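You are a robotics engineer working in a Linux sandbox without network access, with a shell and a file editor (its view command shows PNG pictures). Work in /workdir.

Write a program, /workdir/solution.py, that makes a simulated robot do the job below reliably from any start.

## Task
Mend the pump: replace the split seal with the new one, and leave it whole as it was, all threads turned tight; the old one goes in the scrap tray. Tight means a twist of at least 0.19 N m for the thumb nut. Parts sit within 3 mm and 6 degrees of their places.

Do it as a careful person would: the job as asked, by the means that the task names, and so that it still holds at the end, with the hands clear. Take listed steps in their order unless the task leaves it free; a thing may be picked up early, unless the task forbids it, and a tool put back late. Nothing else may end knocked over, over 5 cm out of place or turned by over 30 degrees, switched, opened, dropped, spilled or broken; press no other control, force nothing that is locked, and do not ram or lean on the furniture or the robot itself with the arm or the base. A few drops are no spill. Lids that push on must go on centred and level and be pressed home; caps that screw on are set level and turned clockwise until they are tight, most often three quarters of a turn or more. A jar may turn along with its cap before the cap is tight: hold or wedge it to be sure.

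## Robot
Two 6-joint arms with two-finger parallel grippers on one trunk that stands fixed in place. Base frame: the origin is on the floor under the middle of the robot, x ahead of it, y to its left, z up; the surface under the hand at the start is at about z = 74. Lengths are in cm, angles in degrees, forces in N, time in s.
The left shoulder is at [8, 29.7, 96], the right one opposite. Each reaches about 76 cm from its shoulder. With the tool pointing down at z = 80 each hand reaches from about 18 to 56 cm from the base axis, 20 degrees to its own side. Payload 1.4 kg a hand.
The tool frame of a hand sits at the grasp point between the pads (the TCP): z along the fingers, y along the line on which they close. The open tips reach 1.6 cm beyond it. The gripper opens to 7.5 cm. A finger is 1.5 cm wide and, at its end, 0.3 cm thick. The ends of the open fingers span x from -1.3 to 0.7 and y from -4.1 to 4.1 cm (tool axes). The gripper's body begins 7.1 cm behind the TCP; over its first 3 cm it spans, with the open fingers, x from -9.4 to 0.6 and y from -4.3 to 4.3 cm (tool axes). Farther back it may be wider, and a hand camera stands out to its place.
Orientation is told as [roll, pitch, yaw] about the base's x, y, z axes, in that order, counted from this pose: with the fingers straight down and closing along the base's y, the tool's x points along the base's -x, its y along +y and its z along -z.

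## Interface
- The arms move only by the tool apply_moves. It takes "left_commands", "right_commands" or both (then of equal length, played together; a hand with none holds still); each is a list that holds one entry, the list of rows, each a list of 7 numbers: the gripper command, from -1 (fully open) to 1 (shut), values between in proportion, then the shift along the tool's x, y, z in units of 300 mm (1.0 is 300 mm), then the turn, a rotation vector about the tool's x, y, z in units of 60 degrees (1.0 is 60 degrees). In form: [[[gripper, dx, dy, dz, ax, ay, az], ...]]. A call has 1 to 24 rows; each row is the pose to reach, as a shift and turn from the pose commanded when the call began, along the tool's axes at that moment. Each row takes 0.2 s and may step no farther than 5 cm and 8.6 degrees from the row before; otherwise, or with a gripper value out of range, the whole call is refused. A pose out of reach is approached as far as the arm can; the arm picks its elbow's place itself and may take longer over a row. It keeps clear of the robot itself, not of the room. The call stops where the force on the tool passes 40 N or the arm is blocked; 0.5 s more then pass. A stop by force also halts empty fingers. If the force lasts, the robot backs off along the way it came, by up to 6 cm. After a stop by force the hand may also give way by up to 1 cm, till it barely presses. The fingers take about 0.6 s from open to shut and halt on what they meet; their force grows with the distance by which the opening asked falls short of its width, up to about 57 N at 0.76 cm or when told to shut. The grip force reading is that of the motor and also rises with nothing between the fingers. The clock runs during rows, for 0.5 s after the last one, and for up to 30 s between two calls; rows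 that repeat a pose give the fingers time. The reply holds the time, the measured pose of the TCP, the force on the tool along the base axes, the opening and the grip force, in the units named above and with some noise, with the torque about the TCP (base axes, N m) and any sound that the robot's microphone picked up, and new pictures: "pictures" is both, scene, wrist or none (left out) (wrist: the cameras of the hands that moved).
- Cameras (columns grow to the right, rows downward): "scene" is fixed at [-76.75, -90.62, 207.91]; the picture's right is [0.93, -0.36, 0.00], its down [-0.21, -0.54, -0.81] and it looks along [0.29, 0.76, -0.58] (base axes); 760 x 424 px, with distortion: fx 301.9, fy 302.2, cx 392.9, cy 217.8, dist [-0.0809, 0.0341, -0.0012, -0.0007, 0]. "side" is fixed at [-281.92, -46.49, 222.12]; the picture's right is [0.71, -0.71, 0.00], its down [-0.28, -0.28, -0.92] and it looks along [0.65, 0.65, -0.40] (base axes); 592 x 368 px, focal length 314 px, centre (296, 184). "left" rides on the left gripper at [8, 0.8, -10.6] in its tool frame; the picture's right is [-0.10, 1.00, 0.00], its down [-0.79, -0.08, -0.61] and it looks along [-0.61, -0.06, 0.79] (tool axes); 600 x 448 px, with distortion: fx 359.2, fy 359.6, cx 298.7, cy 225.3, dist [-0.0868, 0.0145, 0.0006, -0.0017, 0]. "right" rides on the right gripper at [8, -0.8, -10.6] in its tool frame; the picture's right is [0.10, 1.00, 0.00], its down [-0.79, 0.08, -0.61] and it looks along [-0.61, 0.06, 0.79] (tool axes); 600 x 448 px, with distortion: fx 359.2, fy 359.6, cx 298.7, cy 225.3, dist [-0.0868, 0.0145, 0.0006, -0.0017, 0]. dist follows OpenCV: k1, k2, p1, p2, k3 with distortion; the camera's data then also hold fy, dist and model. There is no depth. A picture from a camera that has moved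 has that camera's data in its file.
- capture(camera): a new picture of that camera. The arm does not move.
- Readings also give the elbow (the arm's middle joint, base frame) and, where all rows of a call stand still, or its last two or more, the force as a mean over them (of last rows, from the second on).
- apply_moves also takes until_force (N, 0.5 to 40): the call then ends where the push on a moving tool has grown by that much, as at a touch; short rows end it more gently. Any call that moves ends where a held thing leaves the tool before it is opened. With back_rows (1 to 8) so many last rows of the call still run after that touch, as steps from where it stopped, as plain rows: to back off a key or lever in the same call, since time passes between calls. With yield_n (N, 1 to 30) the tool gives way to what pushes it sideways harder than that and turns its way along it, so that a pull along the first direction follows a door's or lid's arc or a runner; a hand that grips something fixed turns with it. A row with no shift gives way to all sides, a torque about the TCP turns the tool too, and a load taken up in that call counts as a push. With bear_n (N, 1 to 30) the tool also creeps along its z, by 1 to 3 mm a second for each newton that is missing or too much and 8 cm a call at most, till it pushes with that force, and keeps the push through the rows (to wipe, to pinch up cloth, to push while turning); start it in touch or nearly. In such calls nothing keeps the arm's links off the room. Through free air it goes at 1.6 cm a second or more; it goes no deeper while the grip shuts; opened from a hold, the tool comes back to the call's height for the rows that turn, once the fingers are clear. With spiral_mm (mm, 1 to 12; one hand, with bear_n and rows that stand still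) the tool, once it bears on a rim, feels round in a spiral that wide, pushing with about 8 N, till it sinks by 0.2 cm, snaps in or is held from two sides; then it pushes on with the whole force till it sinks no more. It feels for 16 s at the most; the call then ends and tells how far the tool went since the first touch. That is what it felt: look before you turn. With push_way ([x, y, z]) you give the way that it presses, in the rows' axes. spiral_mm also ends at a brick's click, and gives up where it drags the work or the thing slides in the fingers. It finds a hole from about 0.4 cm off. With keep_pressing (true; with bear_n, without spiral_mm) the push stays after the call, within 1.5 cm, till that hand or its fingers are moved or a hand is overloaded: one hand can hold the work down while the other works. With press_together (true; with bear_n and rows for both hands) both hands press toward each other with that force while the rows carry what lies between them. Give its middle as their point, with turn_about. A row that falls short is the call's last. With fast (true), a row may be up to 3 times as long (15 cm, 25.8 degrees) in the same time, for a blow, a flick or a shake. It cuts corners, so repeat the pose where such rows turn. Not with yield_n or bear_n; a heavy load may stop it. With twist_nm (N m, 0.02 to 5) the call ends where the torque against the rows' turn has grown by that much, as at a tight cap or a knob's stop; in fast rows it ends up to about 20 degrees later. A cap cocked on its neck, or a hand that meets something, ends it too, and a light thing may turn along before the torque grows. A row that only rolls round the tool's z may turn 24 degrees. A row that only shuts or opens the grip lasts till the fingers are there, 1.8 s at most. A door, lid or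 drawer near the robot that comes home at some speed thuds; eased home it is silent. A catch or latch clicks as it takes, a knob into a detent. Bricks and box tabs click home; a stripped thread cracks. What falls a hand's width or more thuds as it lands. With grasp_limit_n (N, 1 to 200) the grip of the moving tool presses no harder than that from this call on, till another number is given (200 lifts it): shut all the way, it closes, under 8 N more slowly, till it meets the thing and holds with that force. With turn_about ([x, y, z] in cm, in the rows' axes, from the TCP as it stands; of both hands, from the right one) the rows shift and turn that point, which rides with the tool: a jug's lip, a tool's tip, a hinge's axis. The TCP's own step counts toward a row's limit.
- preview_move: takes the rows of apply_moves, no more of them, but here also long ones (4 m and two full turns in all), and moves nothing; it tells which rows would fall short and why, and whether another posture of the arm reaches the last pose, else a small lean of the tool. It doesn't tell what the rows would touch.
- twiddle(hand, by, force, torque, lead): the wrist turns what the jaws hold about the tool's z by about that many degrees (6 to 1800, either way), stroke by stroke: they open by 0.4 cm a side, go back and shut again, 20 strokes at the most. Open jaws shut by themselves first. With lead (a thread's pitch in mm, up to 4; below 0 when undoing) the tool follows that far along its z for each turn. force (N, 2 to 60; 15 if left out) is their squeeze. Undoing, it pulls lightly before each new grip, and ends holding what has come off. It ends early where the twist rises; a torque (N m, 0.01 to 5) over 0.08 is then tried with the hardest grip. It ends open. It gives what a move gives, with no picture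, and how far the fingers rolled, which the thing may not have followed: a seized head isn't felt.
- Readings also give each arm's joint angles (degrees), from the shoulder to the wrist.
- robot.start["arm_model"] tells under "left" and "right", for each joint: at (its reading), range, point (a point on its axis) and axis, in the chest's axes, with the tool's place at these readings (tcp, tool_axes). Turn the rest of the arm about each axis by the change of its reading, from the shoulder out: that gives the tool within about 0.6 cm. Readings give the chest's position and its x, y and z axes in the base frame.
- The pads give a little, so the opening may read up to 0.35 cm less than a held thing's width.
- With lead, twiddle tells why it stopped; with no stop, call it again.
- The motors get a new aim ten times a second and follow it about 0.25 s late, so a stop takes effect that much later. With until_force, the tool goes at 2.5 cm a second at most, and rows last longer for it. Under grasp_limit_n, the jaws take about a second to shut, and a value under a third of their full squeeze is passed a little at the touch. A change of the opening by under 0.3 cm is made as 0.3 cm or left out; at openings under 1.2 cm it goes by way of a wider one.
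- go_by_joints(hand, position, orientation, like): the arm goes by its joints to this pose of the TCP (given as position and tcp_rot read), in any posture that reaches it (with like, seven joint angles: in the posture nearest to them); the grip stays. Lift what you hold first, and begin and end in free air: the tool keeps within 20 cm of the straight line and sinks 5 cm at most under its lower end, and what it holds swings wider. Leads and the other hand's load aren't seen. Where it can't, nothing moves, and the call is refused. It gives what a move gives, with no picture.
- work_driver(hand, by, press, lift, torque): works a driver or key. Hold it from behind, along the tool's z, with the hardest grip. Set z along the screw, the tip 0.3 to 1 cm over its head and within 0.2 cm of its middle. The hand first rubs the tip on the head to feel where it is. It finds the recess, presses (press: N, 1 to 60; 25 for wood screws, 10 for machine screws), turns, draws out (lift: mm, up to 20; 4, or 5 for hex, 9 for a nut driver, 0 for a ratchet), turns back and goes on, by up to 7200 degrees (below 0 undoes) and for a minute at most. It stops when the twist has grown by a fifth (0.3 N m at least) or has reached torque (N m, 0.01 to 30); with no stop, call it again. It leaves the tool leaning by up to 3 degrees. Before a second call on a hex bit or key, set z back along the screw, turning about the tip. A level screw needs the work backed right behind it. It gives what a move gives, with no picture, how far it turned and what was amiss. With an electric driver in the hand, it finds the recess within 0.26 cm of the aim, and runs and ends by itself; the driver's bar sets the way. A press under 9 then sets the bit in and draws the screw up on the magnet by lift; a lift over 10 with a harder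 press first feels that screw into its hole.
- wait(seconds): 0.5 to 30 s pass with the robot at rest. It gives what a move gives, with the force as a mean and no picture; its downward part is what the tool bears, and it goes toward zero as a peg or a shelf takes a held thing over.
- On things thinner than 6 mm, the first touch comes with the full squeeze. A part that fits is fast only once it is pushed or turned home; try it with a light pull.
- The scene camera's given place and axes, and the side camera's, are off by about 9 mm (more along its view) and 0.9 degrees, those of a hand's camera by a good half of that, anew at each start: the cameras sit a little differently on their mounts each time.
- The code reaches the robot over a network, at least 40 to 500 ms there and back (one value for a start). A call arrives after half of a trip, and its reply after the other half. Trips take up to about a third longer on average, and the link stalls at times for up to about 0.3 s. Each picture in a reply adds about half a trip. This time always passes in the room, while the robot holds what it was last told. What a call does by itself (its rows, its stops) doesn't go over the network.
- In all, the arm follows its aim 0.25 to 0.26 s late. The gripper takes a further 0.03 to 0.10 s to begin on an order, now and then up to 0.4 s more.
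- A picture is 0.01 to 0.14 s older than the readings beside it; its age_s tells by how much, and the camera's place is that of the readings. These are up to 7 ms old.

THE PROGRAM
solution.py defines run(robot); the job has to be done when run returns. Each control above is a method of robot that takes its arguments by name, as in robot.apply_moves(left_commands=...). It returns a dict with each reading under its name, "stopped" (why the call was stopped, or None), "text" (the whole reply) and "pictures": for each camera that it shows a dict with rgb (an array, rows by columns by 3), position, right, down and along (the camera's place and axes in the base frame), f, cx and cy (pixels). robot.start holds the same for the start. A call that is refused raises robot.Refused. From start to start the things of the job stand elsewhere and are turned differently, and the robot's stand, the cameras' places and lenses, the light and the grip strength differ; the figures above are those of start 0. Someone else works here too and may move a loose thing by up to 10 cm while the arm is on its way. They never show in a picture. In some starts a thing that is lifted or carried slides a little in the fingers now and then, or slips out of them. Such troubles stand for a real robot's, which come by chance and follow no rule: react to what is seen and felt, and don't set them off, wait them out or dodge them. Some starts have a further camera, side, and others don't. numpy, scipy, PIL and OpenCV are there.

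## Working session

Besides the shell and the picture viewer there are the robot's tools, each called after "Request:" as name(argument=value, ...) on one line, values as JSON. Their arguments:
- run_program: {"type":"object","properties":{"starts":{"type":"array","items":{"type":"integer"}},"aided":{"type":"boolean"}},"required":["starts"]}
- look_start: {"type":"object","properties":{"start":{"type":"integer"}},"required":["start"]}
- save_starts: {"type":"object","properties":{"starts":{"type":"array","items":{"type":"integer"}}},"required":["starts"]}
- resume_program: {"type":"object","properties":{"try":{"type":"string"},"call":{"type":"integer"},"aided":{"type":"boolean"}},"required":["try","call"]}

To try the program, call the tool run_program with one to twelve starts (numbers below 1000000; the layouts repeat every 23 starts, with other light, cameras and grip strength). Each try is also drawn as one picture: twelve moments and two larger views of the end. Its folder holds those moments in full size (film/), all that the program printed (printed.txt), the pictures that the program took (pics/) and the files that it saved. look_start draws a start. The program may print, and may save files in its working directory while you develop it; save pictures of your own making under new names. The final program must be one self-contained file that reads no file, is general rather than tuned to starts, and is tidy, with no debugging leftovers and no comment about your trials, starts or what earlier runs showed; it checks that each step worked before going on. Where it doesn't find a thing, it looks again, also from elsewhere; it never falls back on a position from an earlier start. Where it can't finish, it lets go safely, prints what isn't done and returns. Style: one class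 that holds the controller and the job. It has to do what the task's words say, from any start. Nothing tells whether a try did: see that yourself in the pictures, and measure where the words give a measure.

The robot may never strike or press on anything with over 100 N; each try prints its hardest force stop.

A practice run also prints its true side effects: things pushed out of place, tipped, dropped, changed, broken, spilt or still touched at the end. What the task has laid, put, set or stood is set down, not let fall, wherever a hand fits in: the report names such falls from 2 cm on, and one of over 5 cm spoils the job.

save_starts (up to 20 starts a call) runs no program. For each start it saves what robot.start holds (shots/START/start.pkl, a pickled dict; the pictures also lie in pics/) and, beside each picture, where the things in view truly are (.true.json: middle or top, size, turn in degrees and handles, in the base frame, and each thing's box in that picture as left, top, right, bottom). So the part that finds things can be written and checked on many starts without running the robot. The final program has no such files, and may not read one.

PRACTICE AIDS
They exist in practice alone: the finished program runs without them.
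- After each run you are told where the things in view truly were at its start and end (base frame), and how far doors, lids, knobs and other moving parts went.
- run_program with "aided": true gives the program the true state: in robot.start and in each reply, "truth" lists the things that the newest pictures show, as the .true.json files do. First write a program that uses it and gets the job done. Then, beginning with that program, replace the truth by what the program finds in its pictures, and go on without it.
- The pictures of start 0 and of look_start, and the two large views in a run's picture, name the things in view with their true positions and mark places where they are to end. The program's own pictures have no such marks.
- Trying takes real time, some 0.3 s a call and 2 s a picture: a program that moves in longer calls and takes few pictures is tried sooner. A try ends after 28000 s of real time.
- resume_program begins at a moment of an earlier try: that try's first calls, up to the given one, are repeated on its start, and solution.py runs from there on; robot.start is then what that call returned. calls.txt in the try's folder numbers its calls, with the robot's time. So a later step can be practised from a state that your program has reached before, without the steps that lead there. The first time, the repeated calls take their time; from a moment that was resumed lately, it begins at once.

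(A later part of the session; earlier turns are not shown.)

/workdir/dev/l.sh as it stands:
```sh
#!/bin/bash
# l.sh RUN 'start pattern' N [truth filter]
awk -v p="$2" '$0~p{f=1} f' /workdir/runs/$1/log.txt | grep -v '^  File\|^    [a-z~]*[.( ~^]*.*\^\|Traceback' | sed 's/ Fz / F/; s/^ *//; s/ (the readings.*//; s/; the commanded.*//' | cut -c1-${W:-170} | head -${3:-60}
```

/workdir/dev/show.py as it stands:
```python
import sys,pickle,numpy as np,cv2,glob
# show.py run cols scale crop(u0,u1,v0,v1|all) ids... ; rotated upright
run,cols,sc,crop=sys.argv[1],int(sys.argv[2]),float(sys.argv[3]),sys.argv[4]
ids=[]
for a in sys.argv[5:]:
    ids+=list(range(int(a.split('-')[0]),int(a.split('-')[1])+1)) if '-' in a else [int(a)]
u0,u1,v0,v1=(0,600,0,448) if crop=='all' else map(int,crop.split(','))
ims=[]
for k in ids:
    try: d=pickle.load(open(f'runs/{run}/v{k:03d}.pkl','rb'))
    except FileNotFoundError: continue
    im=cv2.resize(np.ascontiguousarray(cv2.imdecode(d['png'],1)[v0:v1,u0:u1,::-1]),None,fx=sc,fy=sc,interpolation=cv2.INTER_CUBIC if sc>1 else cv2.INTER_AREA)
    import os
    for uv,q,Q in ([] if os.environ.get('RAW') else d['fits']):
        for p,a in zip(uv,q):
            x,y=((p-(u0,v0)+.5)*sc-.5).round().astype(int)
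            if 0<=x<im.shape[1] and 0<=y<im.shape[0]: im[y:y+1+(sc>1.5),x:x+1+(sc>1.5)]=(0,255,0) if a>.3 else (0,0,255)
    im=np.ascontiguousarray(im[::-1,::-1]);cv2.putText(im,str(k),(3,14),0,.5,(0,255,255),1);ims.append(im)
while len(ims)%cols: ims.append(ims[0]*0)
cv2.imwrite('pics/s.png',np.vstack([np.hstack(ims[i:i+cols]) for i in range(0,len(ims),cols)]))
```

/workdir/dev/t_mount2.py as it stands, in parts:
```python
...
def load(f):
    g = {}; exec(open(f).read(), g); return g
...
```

Request:
resume_program(try="041_start7", call=159, aided=true)

```text
start 7: the program ran to its end; ended at 407 s after 43 calls; force stops 0; side effects: pmp worn is still touched; picture: runs/042_start7/film.png
truly, at the start (base frame, cm): new seal middle [46.4, -9.7, 75.3], turned -166.0 degrees; pump cylinder middle [49.0, 6.0, 82.2], turned -90.0 degrees; pump piston middle [49.0, 6.0, 85.0], turned -90.0 degrees; stroke spacer middle [49.0, 6.0, 82.2], turned -90.0 degrees; guide bush middle [49.0, 6.0, 86.0], turned -90.0 degrees; pump yoke middle [49.0, 6.0, 86.9], turned -90.0 degrees; thumb nut middle [49.0, 10.5, 88.2], turned -90.0 degrees; thumb nut middle [49.0, 1.5, 88.2], turned -90.0 degrees; split seal middle [49.0, 6.0, 78.5], turned -90.0 degrees; scrap tray top [58.0, -20.5, 75.2], turned -90.0 degrees; valve block middle [49.0, 6.0, 81.8], turned -90.0 degrees; service board middle [49.0, 6.0, 74.4], turned -90.0 degrees; scrap tray middle [58.0, -20.5, 76.2], turned -90.0 degrees
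truly, at the end (base frame, cm): new seal middle [46.4, -9.7, 75.3], turned -166.0 degrees; pump cylinder middle [40.5, 19.0, 78.0], turned -89.0 degrees; pump piston middle [40.5, 19.0, 80.8], turned -90.0 degrees; stroke spacer middle [40.4, 19.0, 78.0], turned -90.0 degrees; guide bush middle [40.4, 19.0, 81.8], turned -91.0 degrees; pump yoke middle [50.0, 23.1, 75.3], turned -90.0 degrees; thumb nut middle [40.3, 32.7, 75.6], turned -86.0 degrees; thumb nut middle [39.7, 27.1, 75.6], turned -82.0 degrees; split seal middle [49.0, 5.8, 81.8], turned -88.0 degrees; scrap tray top [58.0, -20.5, 75.2], turned -90.0 degrees; valve block middle [49.0, 6.0, 81.8], turned -90.0 degrees; service board middle [49.0, 6.0, 74.4], turned -90.0 degrees; pump leaflet middle [76.0, 1.6, 87.3], turned -91.0 degrees; scrap tray middle [58.0, -20.5, 76.2], turned -90.0 degrees; orange cloth middle [44.4, -42.4, 76.5], its own corners [[53.0, -39.8, 74.5], [51.2, -46.8, 74.5], [47.8, -46.5, 75.0], [38.3, -34.0, 74.5]], 26% lying open; cloth tray middle [46.0, -42.5, 75.2], turned -90.0 degrees
.17 0.13 -0.55 0 0.71 Fz 0.6 w 7.01 v73 r0.57/501
    rock 0.3 -0.42 4.88 7 Fz -3.1 w 5.1 v75 r0.53/461
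    rock 0.09 -0.58 4.98 -7 Fz -4.3 w 5.1 v75 r0.53/461
    rock 0.18 -0.36 5.11 7 Fz -3.1 w 5.1 v75 r0.53/461
    rock 0.06 -0.62 5.31 -7 Fz -5.1 w 5.1 v75 r0.53/461
    rock 0.16 -0.39 5.56 7 Fz -4.8 w 5.1 v75 r0.53/461
    old seal -0.04 -0.07 4.12 0.97 0.09 -0.01 0.7 Fz -0.5 w 6.99 v76 r0.61/348
rock [0.23 0.08 5.88] yaw -87.4 tilt 21.9 roll -7.4 w 5.1 31.8 F [-6.2, 2.8, -2.9] T [0.05, -0.15, 0.06] sl [-0.2  -0.38 -0.74  0.16 -1.72  0.01] t 387.7
     truth split 0,0,4.7 t7; block 0,0,7 y-90
rock [-0.02 -0.12  5.98] yaw -92.9 tilt 22.9 roll 7.6 w 5.1 31.5 F [5.4, -1.9, -3.6] T [-0.09, 0.11, -0.06] sl [ 0.4  -2.44  0.09 -1.77  0.81  0.34] t 389.9
     truth split 0,0,4.7 t6; block 0,0,7 y-90
rock [0.2  0.07 6.23] yaw -87.6 tilt 22.0 roll -7.0 w 5.1 31.4 F [-6.0, 2.3, -4.1] T [0.04, -0.09, 0.0] sl [-0.26  0.37 -1.8   0.83 -1.8   0.01] t 392.2
     truth split 0,0,5.1 t7; block 0,0,7 y-90
   [call 189 stopped: stopped in row 5 (left hand): the held thing left the tool; the commanded pose is now the measured one]
rock [-0.39 -0.06  6.59] yaw -92.1 tilt 22.9 roll 6.4 w 4.65 1.6 F [-0.5, 0.6, 0.3] T [0.01, 0.0, 0.02] sl [0. 0. 0. 0. 0. 0.] t 395.4
     truth split -0.4,0.1,5.4 t5; block 0,0,7 y-90
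wait [-0.39 -0.06  6.59] yaw -92.1 tilt 22.9 roll 6.4 w 4.65 1.6 F [-0.5, 0.6, 0.3] T [0.01, 0.0, 0.02] sl [0. 0. 0. 0. 0. 0.] t 395.4
     truth split -0.4,0.1,5.4 t5; block 0,0,7 y-90
wait [-0.39 -0.06  6.59] yaw -92.1 tilt 22.9 roll 6.4 w 4.65 1.6 F [-0.5, 0.6, 0.3] T [0.01, 0.0, 0.02] sl [0. 0. 0. 0. 0. 0.] t 395.4
     truth split -0.4,0.1,5.4 t5; block 0,0,7 y-90
up [ 0.05 -0.3   6.53] yaw -90.4 tilt 22.4 roll 0.4 w 4.65 1.3 F [-2.2, 0.8, -0.4] T [0.05, 0.04, 0.03] sl [-0.52  1.   -0.24  0.63 -0.74 -0.36] t 400.9
     truth split 0,-0.3,5.4 t4; block 0,0,7 y-90
up [ 0.11 -0.19  6.68] yaw -90.1 tilt 22.7 roll 0.4 w 4.65 1.6 F [5.0, -2.5, -1.8] T [0.04, -0.05, 0.02] sl [-0.29 -1.21 -0.96  1.59 -0.49  0.1 ] t 402.6
     truth split 0,-0.2,5.4 t3; block 0,0,7 y-90
up [ 0.13 -0.08  7.25] yaw -90.3 tilt 22.5 roll 0.5 w 4.65 1.7 F [0.4, -0.7, -1.3] T [-0.04, -0.02, 0.0] sl [-0.24 -1.1  -0.98  1.4   0.31 -0.22] t 404.5
     truth split 0,-0.2,6 t3; block 0,0,7 y-90
up [ 0.09 -0.18  8.19] yaw -90.2 tilt 22.7 roll 0.6 w 4.65 1.3 F [-0.6, 0.6, -2.1] T [-0.02, -0.08, -0.04] sl [-0.2  -0.95 -1.43  1.94 -0.58  0.32] t 406.5
     truth split 0,-0.2,7 t3; block 0,0,7 y-90
```

```bash
cd /workdir && W=130 dev/l.sh 041_start5 '>> new seal: hand' 75 | sed 's/; cylin.*//' | awk '/>> cylinder/{exit} {print}'; W=100 dev/l.sh 041_start5 'twist' 200 | awk '/twist/{printf "%s/%s ", $2,$4; next} /turned/{print} /Setback/{print} />> old/{exit}'
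```

```text
>> new seal: hand -> pump call 220 t 471.5 left
sits 20.23 0.47 0 1.12 F-0.9 w 4.84 v88 X0.36/68
held 0.1 -0.19 15.38 0.07 -0.14 -90.41 0.84 F1.0 w 4.84 v89 r0.56/294
sits 20.24 0.45 0 1.13 F1.0 w 4.84 v89 r0.56/294
held 0.04 -0.04 9.14 0.39 0.05 -89.56 0.78 F1.8 w 4.84 v90 r0.59/316
sits 20.41 0.47 0 1.13 F1.8 w 4.84 v90 r0.59/316
held -0.05 0 5.82 0.39 0.62 -89.65 0.69 F0.6 w 4.84 v91 r0.47/243
line 0.3 -0.11 0 0.82 F0.6 w 4.84 v91 r0.47/243
held 0.25 -0.08 5.87 0.85 0.12 -89.68 0.67 F0.5 w 4.84 v92 r0.57/244
line 0.02 -0.03 0 0.87 F0.5 w 4.84 v92 r0.57/244
held 0.01 -0.01 5.42 0.46 0.71 -89.59 0.68 F1.2 w 4.84 v93 r0.52/237
held -0.14 0.06 5.06 3.33 3.01 -89.53 0.7 F0.5 w 4.84 v94 r0.48/253
held -0.1 0.17 5.12 1.92 1.42 -89.61 0.68 F-0.3 w 4.84 v95 r0.48/264
held -0.1 0.11 4.97 1.92 1.24 -89.55 0.66 F1.7 w 4.86 v96 r0.46/258
held -0.06 0.15 4.98 2 1.25 -89.45 0.68 F4.1 w 4.86 v97 r0.47/264
new seal -0.04 0.05 5.02 1.4 -0.55 0.04 0.76 F-0.9 w 6.16 v98 r0.44/277
truth new 0,0,5.3 t1
>> new seal: loose -> pump call 240 t 498.0 left
tips 0 0.14 6.13 F2.2 w 4.06 v99 r0.45/328
tips -0.08 0.29 5.96 F5.0 w 4.07 v99 r0.45/328
new seal -0.07 0.02 4.96 -0.95 0.08 0 0.68 F-3.1 w 4.06 v100 r0.52/274
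tips 0.12 -0.11 6.14 F0.2 w 4.06 v100 r0.52/274
tips -0.06 0.32 5.42 F7.1 w 4.08 v100 r0.52/274
new seal -0.02 -0.03 4.55 -16.42 0.11 0.01 0.73 F-1.4 w 4.06 v101 r0.45/291
tips 0.11 -0.63 5.73 F3.7 w 4.07 v101 r0.45/291
tips -0.18 -0.5 5.36 F17.0 w 4.06 v101 r0.45/291
new seal -0.01 -0.01 4.46 -16.78 0.5 0.04 0.73 F-1.1 w 4.06 v102 r0.46/327
tips -0.03 -0.54 5.67 F4.1 w 4.06 v102 r0.46/327
tips -0.58 -0.29 5.03 F24.2 w 4.06 v102 r0.46/327
new seal -0.01 -0.06 4.44 -15.79 -0.01 0.01 0.71 F-2.0 w 4.06 v103 r0.53/284
tips 0.04 -0.55 5.7 F4.2 w 4.06 v103 r0.53/284
tips -0.64 -0.34 4.71 F26.4 w 4.06 v103 r0.53/284
new seal -0.01 -0.07 4.47 -16.43 -0.88 -0.07 0.65 F-0.4 w 4.06 v104 r0.52/280
tips 0.04 -0.63 5.73 F3.6 w 4.07 v104 r0.52/280
tips -0.67 -0.19 4.46 F28.1 w 4.07 v104 r0.52/280
new seal -0.01 -0.04 4.48 -16.15 -0.57 -0.04 0.67 F-1.1 w 4.06 v105 r0.51/279
tips 0.19 -0.62 5.81 F1.4 w 4.06 v105 r0.51/279
tips -0.61 -0.38 4.46 F29.3 w 4.06 v105 r0.51/279
new seal 0 -0.04 4.44 -15.74 -0.55 -0.04 0.69 F0.1 w 4.06 v106 r0.50/283
Setback: the new seal does not go home.
truth new 0,0.1,4.8 t17
truth new 0,0.1,4.8 t17
>> new seal: loose -> pump call 282 t 560.9 left
new seal -0.01 0.01 4.37 -17.29 0.02 0 0.72 F1.4 w 6.96 v111 r0.48/334
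[call 295 stopped: stopped in row 7 (left hand): the held thing left the tool
held 0.01 0.53 15.83 -10.17 -11.79 -88.13 0.76 F-0.8 w 4.2 v114 r0.55/306
truth new 0.1,0.6,16.1 t15
>> new seal: hand -> pump call 298 t 583.4 left
sits 7.43 0.78 -0.02 0.48 F-0.8 w 4.2 v114 r0.55/306
held -2.41 -14.04 2.21 0.24 -0.58 -141.99 0.81 F0.2 w 4.2 v115 X0.42/88
locate new seal -2.73 -13.71 0.22 0.05 -0.03 38.34 0.88 146 F-1.9 w 6.7 v116 X0.44/78
truth new -2.7,-13.7,0.5
>> new seal: board -> pump call 305 t 596.1 left
locate new seal -2.62 -13.88 0.2 0.23 -0.08 38.35 0.88 145 F1.5 w 7.3 v117 X0.57/64
v118 reg False q 0.49 n 93 step [ 0.17  0.34 -0.41  0.18  0.42 -0.1 ]
locate new seal -2.79 -14.13 0.24 0.34 -0.12 38.34 0.84 144 F1.1 w 7.3 v118 X0.49/93
pick -0.04 -0.33 -0.94 F1.1 w 7.3 v118 X0.49/93
v119 reg False q 0.49 n 87 step [ 0.22  0.4  -0.38  0.48  0.38 -0.08]
locate new seal -2.83 -14.19 0.22 0.31 -0.12 38.34 0.84 142 F3.3 w 7.3 v119 X0.49/87
pick 0.05 -0.07 -0.07 F3.3 w 7.3 v119 X0.49/87
v120 reg False q 0.57 n 75 step [ 0.05  0.34 -0.54  0.28  0.3  -0.35]
held -2.61 -14.17 2.7 -0.06 0.36 -68.9 0.85 F-2.4 w 4.82 v120 X0.57/75
truth new -2.6,-13.8,2.8
>> new seal: hand -> pump call 314 t 610.4 left
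sits 19.98 0.22 -0.01 1.03 F-2.4 w 4.82 v120 X0.57/75
held -0.07 -0.08 15.67 0.18 0.19 -90.4 0.84 F0.6 w 4.82 v121 r0.57/299
sits 19.95 0.24 -0.01 1.02 F0.6 w 4.82 v121 r0.57/299
held -0.18 -0.08 8.74 0.51 1.28 -90.05 0.69 F0.8 w 4.82 v122 r0.59/309
sits 20.08 0.25 -0.01 1.01 F0.8 w 4.82 v122 r0.59/309
held 0.01 0 5.81 0.48 0.81 -90.37 0.7 F1.0 w 4.82 v123 r0.46/242
line 0.24 -0.1 0 0.81 F1.0 w 4.82 v123 r0.46/242
held 0.29 -0.2 5.9 1 0.1 -90.39 0.71 F-0.7 w 4.82 v124 r0.49/250
line -0.02 0.09 0 0.9 F-0.7 w 4.82 v124 r0.49/250
held 0.25 0 5.82 1.27 0.52 -90.29 0.71 F-1.0 w 4.82 v125 r0.52/244
line 0.01 -0.1 0 0.82 F-1.0 w 4.82 v125 r0.52/244
25.64/0.01 10.29/0.09 -2.21/0.05 -16.14/0.07 -29.36/0.07 -42.57/0.1 -54.71/0.12 -66.14/0.15 -76.5/0.13 -87.57/0.23 -95.07/0.21 -100/0.15 25.64/0.24 18.5/0.21 10.29/0.46 turned 169.71428571428572
25.64/0.14 14.93/0.49 turned 25.07142857142857
25.64/0.19 16.71/0.35 12.71/0.33 8.71/0.29 3.36/0.15 -7/0.3 -12/0.3 -17/0.32 -21.29/0.28 -27/0.34 -31/0.29 -36.36/0.3 -41.36/0.32 -45.64/0.29 -51/0.31 -55.64/0.32 -59.93/0.34 -63.93/0.33 -67.93/0.34 -71.93/0.31 -76.57/0.34 -80.57/0.29 -85.93/0.39 turned 125.92857142857143
25.64/0.18 16.36/0.05 2.43/0.6 turned 37.57142857142858
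25.64/0.19 16.71/0.07 3.5/0.53 turned 36.5
25.64/0.24 18.5/0.05 4.57/0.54 turned 35.42857142857143
25.64/0.3 20.64/0.26 14.21/0.26 7.79/0.11 -4/0.44 turned 44.0
Setback: the nuts do not stay tight.
25.64/0.49 turned 14.357142857142858
25.64/0.21 17.43/0.24 10.29/0.23 2.79/0.27 -3.29/0.23 -10.79/0.14 -21.5/0.57 turned 61.5
25.64/0.56 turned 14.357142857142858
```

```bash
cd /workdir && W=170 dev/l.sh 041_start10 '>> old seal: board -> tray' 45 | sed 's/truth.*; split/truth split/'; echo; grep -n -B12 -A14 'yoke slipped' runs/041_start15/log.txt | sed 's/ Fz / F/; s/^[0-9]*- *//; s/truth.*; yoke/truth yoke/' | cut -c1-130
```

```text
>> old seal: board -> tray call 553 t 1009.9 left
v210 reg True q 0.59 n 996 step [-0.6  -0.44 -0.31 -0.2   0.45  1.39]
locate old seal -9.61 -7.83 -0.09 -0.08 -0.01 -29.23 0.81 142 F0.1 w 7.5 v211 r0.52/386
locate old seal -9.63 -7.82 -0.09 -0.19 0.02 -29.23 0.8 140 F1.3 w 7.5 v212 r0.50/353
pick -0.12 0.05 -1.44 F1.3 w 7.5 v212 r0.50/353
locate old seal -9.62 -7.85 -0.08 -0.18 0.05 -29.23 0.79 138 F2.1 w 7.5 v213 r0.53/319
pick -0.15 -0.02 -0.16 F2.1 w 7.5 v213 r0.53/319
held -9.49 -8.02 2.29 -0.52 0.36 53.19 0.76 F-1.3 w 4.82 v214 r0.50/366
truth split -9.5,-8,2.7; block 0,0,7 y-90
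>> old seal: hand -> tray call 565 t 1028.0 right
locate scrap tray 9.22 -26.33 -0.46 0.17 -0.43 -0.59 0.35 197 F0.0 w 4.84 v215 X0.00/0
Setback: the scrap tray is not where it was.
truth split 8.9,-27.5,5.5 t1; block 0,0,7 y-90
Setback: the old seal slipped out of the fingers.
truth split 9.1,-27.7,0.9; block 0,0,7 y-90
truth split 9.1,-27.7,0.9; block 0,0,7 y-90
>> old seal: None -> tray call 575 t 1040.4 right
on pump old seal 0.01 0 3.26 0.4 -0.43 0 0 36 F1.4 w 7.5 v220 r0.47/394
spot old seal  F1.4 w 7.5 v220 r0.47/394
on pump old seal -0.02 0.03 3.38 0.62 -1.47 0 0 60 F-1.6 w 7.5 v221 r0.60/1008
spot old seal 9.4 -27.56 0.11 -0.03 -0.03 0.01 0.62 84 F-1.6 w 7.5 v221 r0.60/1008
locate old seal 9.29 -27.67 0.12 0.02 -0.03 0.01 0.72 146 F-2.6 w 7.5 v222 r0.53/737
truth split 9.1,-27.7,0.9; block 0,0,7 y-90
>> old seal: board -> tray call 581 t 1053.6 right
locate old seal 9.28 -27.69 0.28 -0.05 -0.05 0.02 0.72 142 F0.6 w 7.5 v223 X0.00/0
locate old seal 9.33 -27.82 0.26 -0.23 -0.05 0.03 0.73 140 F0.9 w 7.5 v224 X0.00/0
pick -0.09 -0.16 -1.41 F0.9 w 7.5 v224 X0.00/0
locate old seal 9.34 -27.98 0.21 -0.09 0.08 0.03 0.68 139 F2.0 w 7.5 v225 X0.00/0
pick -0.27 -0.53 -0.33 F2.0 w 7.5 v225 X0.00/0
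locate old seal 9.43 -28.09 0.36 -0.1 -0.01 0.03 0.67 138 F-1.6 w 7.5 v226 X0.00/0
pick -0.37 -0.56 -0.23 F-1.6 w 7.5 v226 X0.00/0
locate old seal 9.4 -28.16 0.36 0.07 0.02 0.03 0.67 139 F-1.1 w 7.5 v227 X0.00/0
pick -0.21 -0.55 -0.23 F-1.1 w 7.5 v227 X0.00/0
held 9.06 -27.77 2.69 -0.35 0.93 25.32 0.76 F-1.5 w 4.82 v228 X0.00/0
truth split 8.9,-27.7,3.1 t1; block 0,0,7 y-90
>> old seal: hand -> tray call 594 t 1068.7 right
spot scrap tray 9.56 -26.55 -0.64 0.77 -0.55 -0.48 0.55 249 F-2.1 w 4.82 v229 r0.52/691
locate scrap tray 9.8 -26.87 -0.76 0.02 0.05 0.31 0.53 196 F-4.1 w 4.82 v231 r0.49/331
locate scrap tray 9.69 -26.79 -0.48 0.05 0.06 -0.72 0.66 169 F-0.6 w 4.82 v232 X0.00/0
locate scrap tray 9.58 -26.54 -0.46 0.23 0.11 -0.44 0.62 179 F1.3 w 4.82 v233 X0.00/0
held 9.58 -26.79 3.51 0.02 0.67 25.59 0.73 F1.3 w 4.82 v234 X0.00/0
in tray 0.32 F-1.8 w 6.03 v235 X0.00/0
The pump is mended, and the old seal lies in the scrap tray.
truth split 9.9,-26.5,0.9; block 0,0,7 y-90

piston -0.06 0.11 3.99 F7.9 w 1.11 v110 r0.59/414
piston -0.13 0.15 3.93 F12.1 w 1.11 v110 r0.59/414
cylinder 0.02 -0.03 4.21 -0.18 -0.45 0 0.71 F-2.0 w 3.0 v111 r0.59/407
cylinder 0 -0.01 4.21 -0.15 -0.5 0 0.73 F-2.5 w 3.0 v112 r0.55/266
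truth yoke 6.8,17.1,0.5 y-90; nut -3.3,27,0.8; nut -3.2,21.1,0.8; split -6.3,-9.5,0.5; block 0,0,7 y-90
>> yoke: board -> pump call 283 t 464.4 left
locate yoke 6.99 17.02 -0.11 -0.31 0.05 -1.1 0.85 168 F1.5 w 5.51 v113 r0.60/195
locate yoke 7.05 17.08 -0.05 -0.08 0.1 -1.11 0.85 186 F2.3 w 5.51 v114 r0.60/182
pick 0 0.17 -1.48 F2.3 w 5.51 v114 r0.60/182
locate yoke 7.06 17.08 -0.07 -0.15 0.18 -1.03 0.81 184 F3.1 w 5.51 v115 r0.61/167
pick 0.25 0.13 0.1 F3.1 w 5.51 v115 r0.61/167
[call 291 stopped: stopped in row 4 (left hand): the held thing left the tool; the commanded pose is now the measured one]
185:Setback: the yoke slipped out of the fingers.
truth yoke 6.6,17.2,0.5 y-91; nut -3.3,27,0.8; nut -3.2,21.1,0.8; split -6.3,-9.5,0.5; block 0,0,7 y-90
truth yoke 6.6,17.2,0.5 y-91; nut -3.3,27,0.8; nut -3.2,21.1,0.8; split -6.3,-9.5,0.5; block 0,0,7 y-90
>> yoke: None -> pump call 294 t 479.3 left
spot yoke 6.55 17.07 -0.01 0.07 -0.04 -0.68 0.91 186 F-2.1 w 7.51 v117 r0.66/865
locate yoke 6.48 17.11 -0.09 0.05 0 -0.84 0.87 186 F-1.3 w 7.51 v119 r0.59/487
truth yoke 6.6,17.2,0.5 y-91; nut -3.3,27,0.8; nut -3.2,21.1,0.8; split -6.3,-9.5,0.5; block 0,0,7 y-90
>> yoke: board -> pump call 300 t 503.0 left
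locate yoke 6.6 16.87 -0.17 -0.34 0.06 -1.39 0.84 175 F-0.3 w 5.48 v120 r0.62/190
locate yoke 6.62 16.94 -0.12 -0.18 0.21 -1.43 0.85 186 F2.2 w 5.48 v121 r0.66/189
pick 0.14 -0.06 -1.45 F2.2 w 5.48 v121 r0.66/189
locate yoke 6.63 16.9 -0.14 -0.26 0.26 -1.23 0.81 184 F1.0 w 5.48 v122 r0.62/174
pick 0.14 -0.06 0.03 F1.0 w 5.48 v122 r0.62/174
held 6.44 17.01 2.21 -0.31 0.72 -1.51 0.82 F-3.5 w 3.38 v123 r0.57/158
truth yoke 6.3,17.2,2.8 y-91; nut -3.3,27,0.8; nut -3.2,21.1,0.8; split -6.3,-9.5,0.5; block 0,0,7 y-90
```

```bash
cd /workdir && python3 - <<'E'
import pickle,glob
fs=sorted(glob.glob('runs/041_start5/v*.pkl'))
for f in fs[-45:]:
    d=pickle.load(open(f,'rb')); t=[x for x in d['meta']['truth'] or [] if 'nut' in x['name']]
    print(f[-8:-4],d['meta']['call'],[(x['centre'],x.get('yaw')) for x in t])
print(t if t else '')
d=pickle.load(open(fs[-30],'rb')); print([x for x in d['meta']['truth'] if 'nut' in x['name']][0])
E
ls runs/041_start5/state* | sed 's/.*_//' | sort -n | tail -14 | tr '\n' ' '; for r in 036_start4 036_start9 036_start14 041_start1 041_start15 041_start10 041_start3; do echo $r; W=100 dev/l.sh $r 'twist' 200 | awk '/twist/{printf "%d/%s ", $2,$4; next} /turned/{printf "| %d\n", $2} /Setback/{print} />> old/{exit}'; done
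```

```text
v202 505 [([49.1, 15.5, 90.2], -157.0), ([49.0, 6.5, 88.2], -88.0)]
v203 507 [([49.0, 15.5, 88.9], -157.0), ([49.0, 6.5, 88.2], -88.0)]
v204 510 [([49.0, 15.5, 88.9], 84.0), ([49.0, 6.5, 88.2], -88.0)]
v205 511 [([49.0, 15.5, 88.9], 84.0), ([49.0, 6.5, 88.2], -88.0)]
v206 513 [([49.0, 15.5, 88.8], -115.0), ([49.0, 6.5, 88.2], -88.0)]
v207 515 [([49.0, 15.5, 88.8], 42.0), ([49.0, 6.5, 88.2], -88.0)]
v208 517 [([49.0, 15.5, 88.7], -156.0), ([49.0, 6.5, 88.2], -88.0)]
v209 519 [([49.0, 15.5, 88.6], 2.0), ([49.0, 6.5, 88.2], -88.0)]
v210 521 [([49.0, 15.5, 88.6], 172.0), ([49.0, 6.5, 88.2], -88.0)]
v211 523 [([49.0, 15.5, 88.5], -27.0), ([49.0, 6.5, 88.2], -88.0)]
v212 525 [([49.0, 15.5, 88.4], 130.0), ([49.0, 6.5, 88.2], -88.0)]
v213 527 [([49.0, 15.5, 88.3], -67.0), ([49.0, 6.5, 88.2], -88.0)]
v214 529 [([49.0, 15.5, 88.3], 90.0), ([49.0, 6.5, 88.2], -88.0)]
v215 531 [([49.0, 15.5, 88.2], -87.0), ([49.0, 6.5, 88.2], -88.0)]
v216 535 [([49.0, 15.5, 88.2], -87.0), ([49.0, 6.5, 88.2], -88.0)]
v217 537 [([49.0, 15.5, 88.2], -87.0), ([49.0, 6.5, 88.2], -88.0)]
v218 552 [([49.0, 15.5, 88.2], 148.0), ([49.0, 6.5, 88.2], -88.0)]
v219 560 [([49.0, 15.5, 88.2], 126.0), ([49.1, 6.5, 88.2], -88.0)]
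v220 562 [([49.0, 15.5, 88.2], 127.0), ([49.1, 6.5, 88.2], -88.0)]
v221 569 [([49.0, 15.5, 88.2], 127.0), ([49.1, 6.5, 88.2], -93.0)]
v222 571 [([49.0, 15.5, 88.2], 127.0), ([49.1, 6.5, 88.2], -93.0)]
v223 599 [([49.1, 15.5, 88.2], 31.0), ([49.0, 6.5, 88.2], -93.0)]
v224 601 [([49.1, 15.5, 88.1], 31.0), ([49.0, 6.5, 88.2], -93.0)]
v225 609 [([49.1, 15.5, 88.2], 31.0), ([49.0, 6.5, 88.2], -98.0)]
v226 611 [([49.1, 15.5, 88.1], 31.0), ([49.0, 6.5, 88.2], -98.0)]
v227 619 [([49.1, 15.5, 88.2], 31.0), ([49.0, 6.5, 88.2], -98.0)]
v228 621 [([49.1, 15.5, 88.1], 31.0), ([49.0, 6.5, 88.2], -98.0)]
v229 629 [([49.1, 15.5, 88.2], 33.0), ([49.0, 6.5, 88.2], -103.0)]
v230 631 [([49.1, 15.5, 88.1], 33.0), ([49.0, 6.5, 88.2], -103.0)]
v231 642 [([49.1, 15.5, 88.2], 23.0), ([49.0, 6.5, 88.2], -103.0)]
v232 644 [([49.1, 15.5, 88.2], 23.0), ([49.0, 6.5, 88.2], -103.0)]
v233 646 [([49.1, 15.5, 88.1], 23.0), ([49.0, 6.5, 88.2], -103.0)]
v234 652 [([49.1, 15.5, 88.2], 23.0), ([49.0, 6.5, 88.2], -103.0)]
v235 654 [([49.1, 15.5, 88.1], 23.0), ([49.0, 6.5, 88.2], -103.0)]
v236 666 [([49.1, 15.5, 88.2], 23.0), ([49.0, 6.5, 88.2], -128.0)]
v237 668 [([49.1, 15.5, 88.1], 24.0), ([49.0, 6.5, 88.2], -128.0)]
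v238 675 [([49.1, 15.5, 88.2], 22.0), ([49.0, 6.5, 88.2], -128.0)]
v239 677 [([49.1, 15.5, 88.2], 22.0), ([49.0, 6.5, 88.2], -128.0)]
v240 679 [([49.1, 15.5, 88.2], 22.0), ([49.0, 6.5, 88.2], -128.0)]
v241 681 [([49.1, 15.5, 88.2], 22.0), ([49.0, 6.5, 88.2], -128.0)]
v242 684 [([49.1, 15.5, 88.2], 22.0), ([49.0, 6.5, 88.2], -128.0)]
v243 686 [([49.1, 15.5, 88.2], 22.0), ([49.0, 6.5, 88.2], -128.0)]
v244 688 [([49.1, 15.5, 88.2], 22.0), ([49.0, 6.5, 88.2], -128.0)]
v245 689 [([49.1, 15.5, 88.2], 22.0), ([49.0, 6.5, 88.2], -128.0)]
v246 694 [([49.1, 15.5, 88.2], 22.0), ([49.0, 6.5, 88.2], -128.0)]
[{'name': 'thumb nut', 'centre': [49.1, 15.5, 88.2], 'size': [2.7, 2.7, 1.6], 'yaw': 22.0, 'tilt': 0, 'foot_top_z': [87.4, 89.0]}, {'name': 'thumb nut', 'centre': [49.0, 6.5, 88.2], 'size': [2.7, 2.7, 1.6], 'yaw': -128.0, 'tilt': 0, 'foot_top_z': [87.4, 89.0]}]
{'name': 'thumb nut', 'centre': [49.0, 15.5, 88.2], 'size': [2.7, 2.7, 1.6], 'yaw': -87.0, 'tilt': 0, 'foot_top_z': [87.4, 89.0]}
499.txt 510.txt 533.txt 558.txt 567.txt 597.txt 607.txt 617.txt 627.txt 642.txt 650.txt 664.txt 672.txt 684.txt 036_start4
25/0.09 13/0.06 0/0.07 -13/0.14 -24/0.19 -33/0.23 -40/0.32 -45/0.3 -50/0.34 -54/0.39 | 94
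25/0.15 15/0.05 1/0.19 -7/0.12 -19/0.2 -27/0.21 -35/0.24 -42/0.24 -50/0.22 -57/0.24 -65/0.25 -71/0.25 -78/0.25 -85/0.33 -89/0.3 -94/0.3 -99/0.32 -100/0.31 25/0.34 21/0.43 | 158
25/0.32 21/0.29 16/0.28 10/0.27 4/0.29 -1/0.28 -6/0.26 -13/0.28 -19/0.36 -23/0.32 -27/0.31 -31/0.29 -37/0.34 -41/0.33 -45/0.33 -49/0.32 -53/0.34 -57/0.34 -61/0.37 -65/0.49 | 105
25/0.28 19/0.38 | 20
036_start9
25/0.03 11/0.07 -2/0.05 -16/0.07 -29/0.07 -42/0.04 -56/0.06 -70/0.06 -84/0.09 -96/0.03 -100/0.05 25/0.05 11/0.05 -2/0.09 -14/0.09 -27/0.1 -39/0.12 -50/0.09 -63/0.12 -74/0.16 -84/0.25 -91/0.32 -95/0.4 | 275
15/0.31 11/0.48 | 19
25/0.2 17/0.01 1/0.5 | 38
15/0.12 4/0.49 | 25
25/0.29 20/0.23 12/0.04 -1/0.51 | 41
15/0.03 1/0.64 | 29
25/0.42 | 14
036_start14
25/0.33 21/0.28 15/0.29 10/0.36 6/0.41 | 33
25/-0.16 9/0.35 5/0.28 0/0.19 -9/0.03 -23/-0.08 -39/0.38 | 79
25/0.04 11/0.26 4/0.36 0/0.36 -3/0.38 | 43
25/0.08 12/0.36 8/0.63 | 31
25/0.41 | 14
041_start1
25/0.02 10/0.05 -3/0.02 -18/0.1 -30/0.09 -42/0.14 -53/0.04 -67/0.29 -73/0.29 -78/0.38 | 118
25/0.15 15/0.24 8/0.3 3/0.32 -1/0.32 -5/0.38 | 45
25/0.24 18/-0.02 2/0.48 | 37
25/0.57 | 14
041_start15
25/0.03 11/0.1 -1/0.07 -14/0.06 -27/0.05 -41/0.07 -55/0.05 -69/0.11 -80/0.06 -94/0.1 -100/0.08 25/0.05 11/0.1 0/0.14 -11/0.1 -23/0.08 -36/0.18 -45/0.11 -57/0.18 -66/0.2 -75/0.18 -84/0.25 -91/0.25 -97/0.22 -100/0.27 25/0.28 19/0.4 | 300
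25/0.19 16/0.01 1/0.63 | 38
25/-0.01 9/0.39 | 30
25/0.2 17/-0.04 1/0.6 | 38
25/0.23 18/0.03 3/0.39 | 36
25/0.25 18/0.05 4/0.58 | 35
25/0.44 | 14
041_start10
25/0.05 11/0.06 -1/0.04 -16/0.07 -29/0.03 -44/0.02 -59/0.08 -71/0.05 -85/0.04 -100/0 25/0.02 10/0.02 -4/0.06 -17/0.02 -32/0.08 -45/0 -61/0.02 -76/0.04 -90/0.01 -100/0.04 25/0.06 12/0.18 2/0.17 -6/0.24 -14/0.3 -19/0.34 -23/0.41 | 343
25/0.19 16/0.22 8/0.21 0/0.25 -6/0.29 -11/0.34 -15/0.38 | 55
25/0.21 17/0.62 | 22
041_start3
25/0.07 12/0.06 -1/0.06 -14/0.07 -27/0.08 -40/0.05 -54/0.07 -67/0.04 -82/0.03 -96/0.03 -100/0.06 25/0.05 11/0.03 -2/0.04 -17/0.05 -31/0.08 -44/0.1 -56/0.05 -70/0.07 -83/0.07 -96/0.05 -100/0.03 25/0.13 14/0.19 5/0.24 -1/0.34 -5/0.35 -9/0.39 | 329
15/0.14 4/0.11 -6/0.08 -19/0.11 -31/0.12 -42/0.14 -53/0.1 -65/0.14 -76/0.09 -89/0.2 -97/0.31 -100/0.14 15/0.44 | 144
25/0.44 | 14
```

```bash
cd /workdir && for r in 036_start4 036_start9 036_start14 041_start1 041_start15 041_start10 041_start3 041_start5; do echo $r; W=100 dev/l.sh $r '>> new seal: hand' 2000 | awk '/>> cylinder/{exit} /^tips/{printf "(%s %s %s) ", $2,$3,$4; next} /^new seal/{printf " => z %s rx %s ry %s\n", $5,$6,$7}' | tail -9 | head -5; done; python3 dev/show.py 041_start10 2 1 all 215 232
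```

```text
036_start4
 => z 4.86 rx 1.55 ry 0.99
(0.2 0.06 6.14) (0.08 0.14 5.85)  => z 4.75 rx -0.86 ry -0.29
(0.1 -0.07 5.9) (-0.07 0.1 5.57)  => z 4.45 rx -6.36 ry 0.09
(0.49 -0.49 5.71) (0.25 -0.31 4.92) (0.1 -0.36 5.81) (0.14 -0.37 5.53)  => z 4.19 rx -6.62 ry -6.09
(0.11 -0.48 5.59) (0.04 -0.44 5.17)  => z 4.09 rx -6.7 ry -1.02
036_start9
 => z 4.95 rx 2.45 ry -0.46
(-0.14 0.06 5.91) (-0.24 0.26 5.62)  => z 4.69 rx -2.53 ry -0.3
(0.03 -0.25 5.85) (-0.26 0 5.09)  => z 4.33 rx -13.06 ry -1.03
(0.05 -0.62 5.5) (-0.1 -0.33 4.76)  => z 4 rx -12.89 ry 0.01
(0.12 -0.82 4.94) (-0.32 -0.36 3.67)  => z 3.33 rx 0.24 ry -0.43
036_start14
 => z 4.82 rx -0.6 ry 0.45
(0.14 -0.01 5.95) (-0.03 0.26 5.64)  => z 4.6 rx -4.6 ry -0.41
(-0.05 -0.16 5.69) (-0.16 0.1 5.2)  => z 4.27 rx -15.04 ry 0.9
(0.23 -0.39 5.46) (0 -0.31 4.82)  => z 3.81 rx -11.54 ry 0.46
(0.12 -0.59 4.94) (-0.3 -0.22 3.94)  => z 3.2 rx -0.01 ry -0.55
041_start1
 => z 4.71 rx -0.21 ry -1.8
(0.05 -0.09 5.88) (0.08 0.17 5.66)  => z 4.64 rx -2.27 ry -0.19
(0.1 -0.17 5.9) (-0.02 0.04 5.53)  => z 4.52 rx -5.66 ry 0.22
(0.22 -0.4 5.8) (0.05 -0.28 5.02)  => z 4.06 rx 1.06 ry -0.35
(0.19 0.16 5.26) (-0.09 0.45 4.57)  => z 3.74 rx -10.24 ry -0.33
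041_start15
 => z 4.81 rx 1.19 ry 0.31
(0.12 0.1 5.83) (-0.04 0.3 5.45)  => z 4.5 rx -7.43 ry -0.34
(0.2 -0.57 5.59) (0.14 -0.27 4.89)  => z 4.17 rx -13.95 ry -5.61
(0.05 -0.57 5.51) (0.02 -0.43 4.91)  => z 4.06 rx -12.9 ry 0.43
(-0.04 -0.49 5.16) (-0.35 -0.11 4.31)  => z 3.16 rx -0.4 ry -0.71
041_start10
 => z 4.86 rx 3.54 ry -0.22
(0.02 0.34 5.93) (-0.01 0.4 5.8)  => z 4.81 rx 1.03 ry 0.07
(0.01 0.27 5.95) (-0.05 0.65 5.28)  => z 4.51 rx -10.7 ry -0.32
(0.04 -0.27 5.51) (-0.07 -0.14 5.15)  => z 4.22 rx -11.78 ry -0.25
(-0.09 -0.45 5.39) (-0.43 -0.22 4.89)  => z 4.22 rx -11.57 ry -0.71
041_start3
 => z 4.92 rx 3.02 ry -0.1
(-0.17 0.34 5.99) (-0.33 0.77 5.37)  => z 4.61 rx -12.46 ry -0.38
(0.03 -0.44 5.72) (-0.1 -0.28 5.15)  => z 4.29 rx -15.89 ry 0.41
(0.07 -0.5 5.37) (-0.29 -0.38 4.09)  => z 3.32 rx -0.92 ry -0.51
(-0.02 -0.05 4.51) (-0.6 0.22 3.7)  => z 3.3 rx 0.18 ry -0.65
041_start5
(0.04 -0.55 5.7) (-0.64 -0.34 4.71)  => z 4.47 rx -16.43 ry -0.88
(0.04 -0.63 5.73) (-0.67 -0.19 4.46)  => z 4.48 rx -16.15 ry -0.57
(0.19 -0.62 5.81) (-0.61 -0.38 4.46)  => z 4.44 rx -15.74 ry -0.55
 => z 4.37 rx -17.29 ry 0.02
 => z 5.02 rx 1.14 ry -0.46
```

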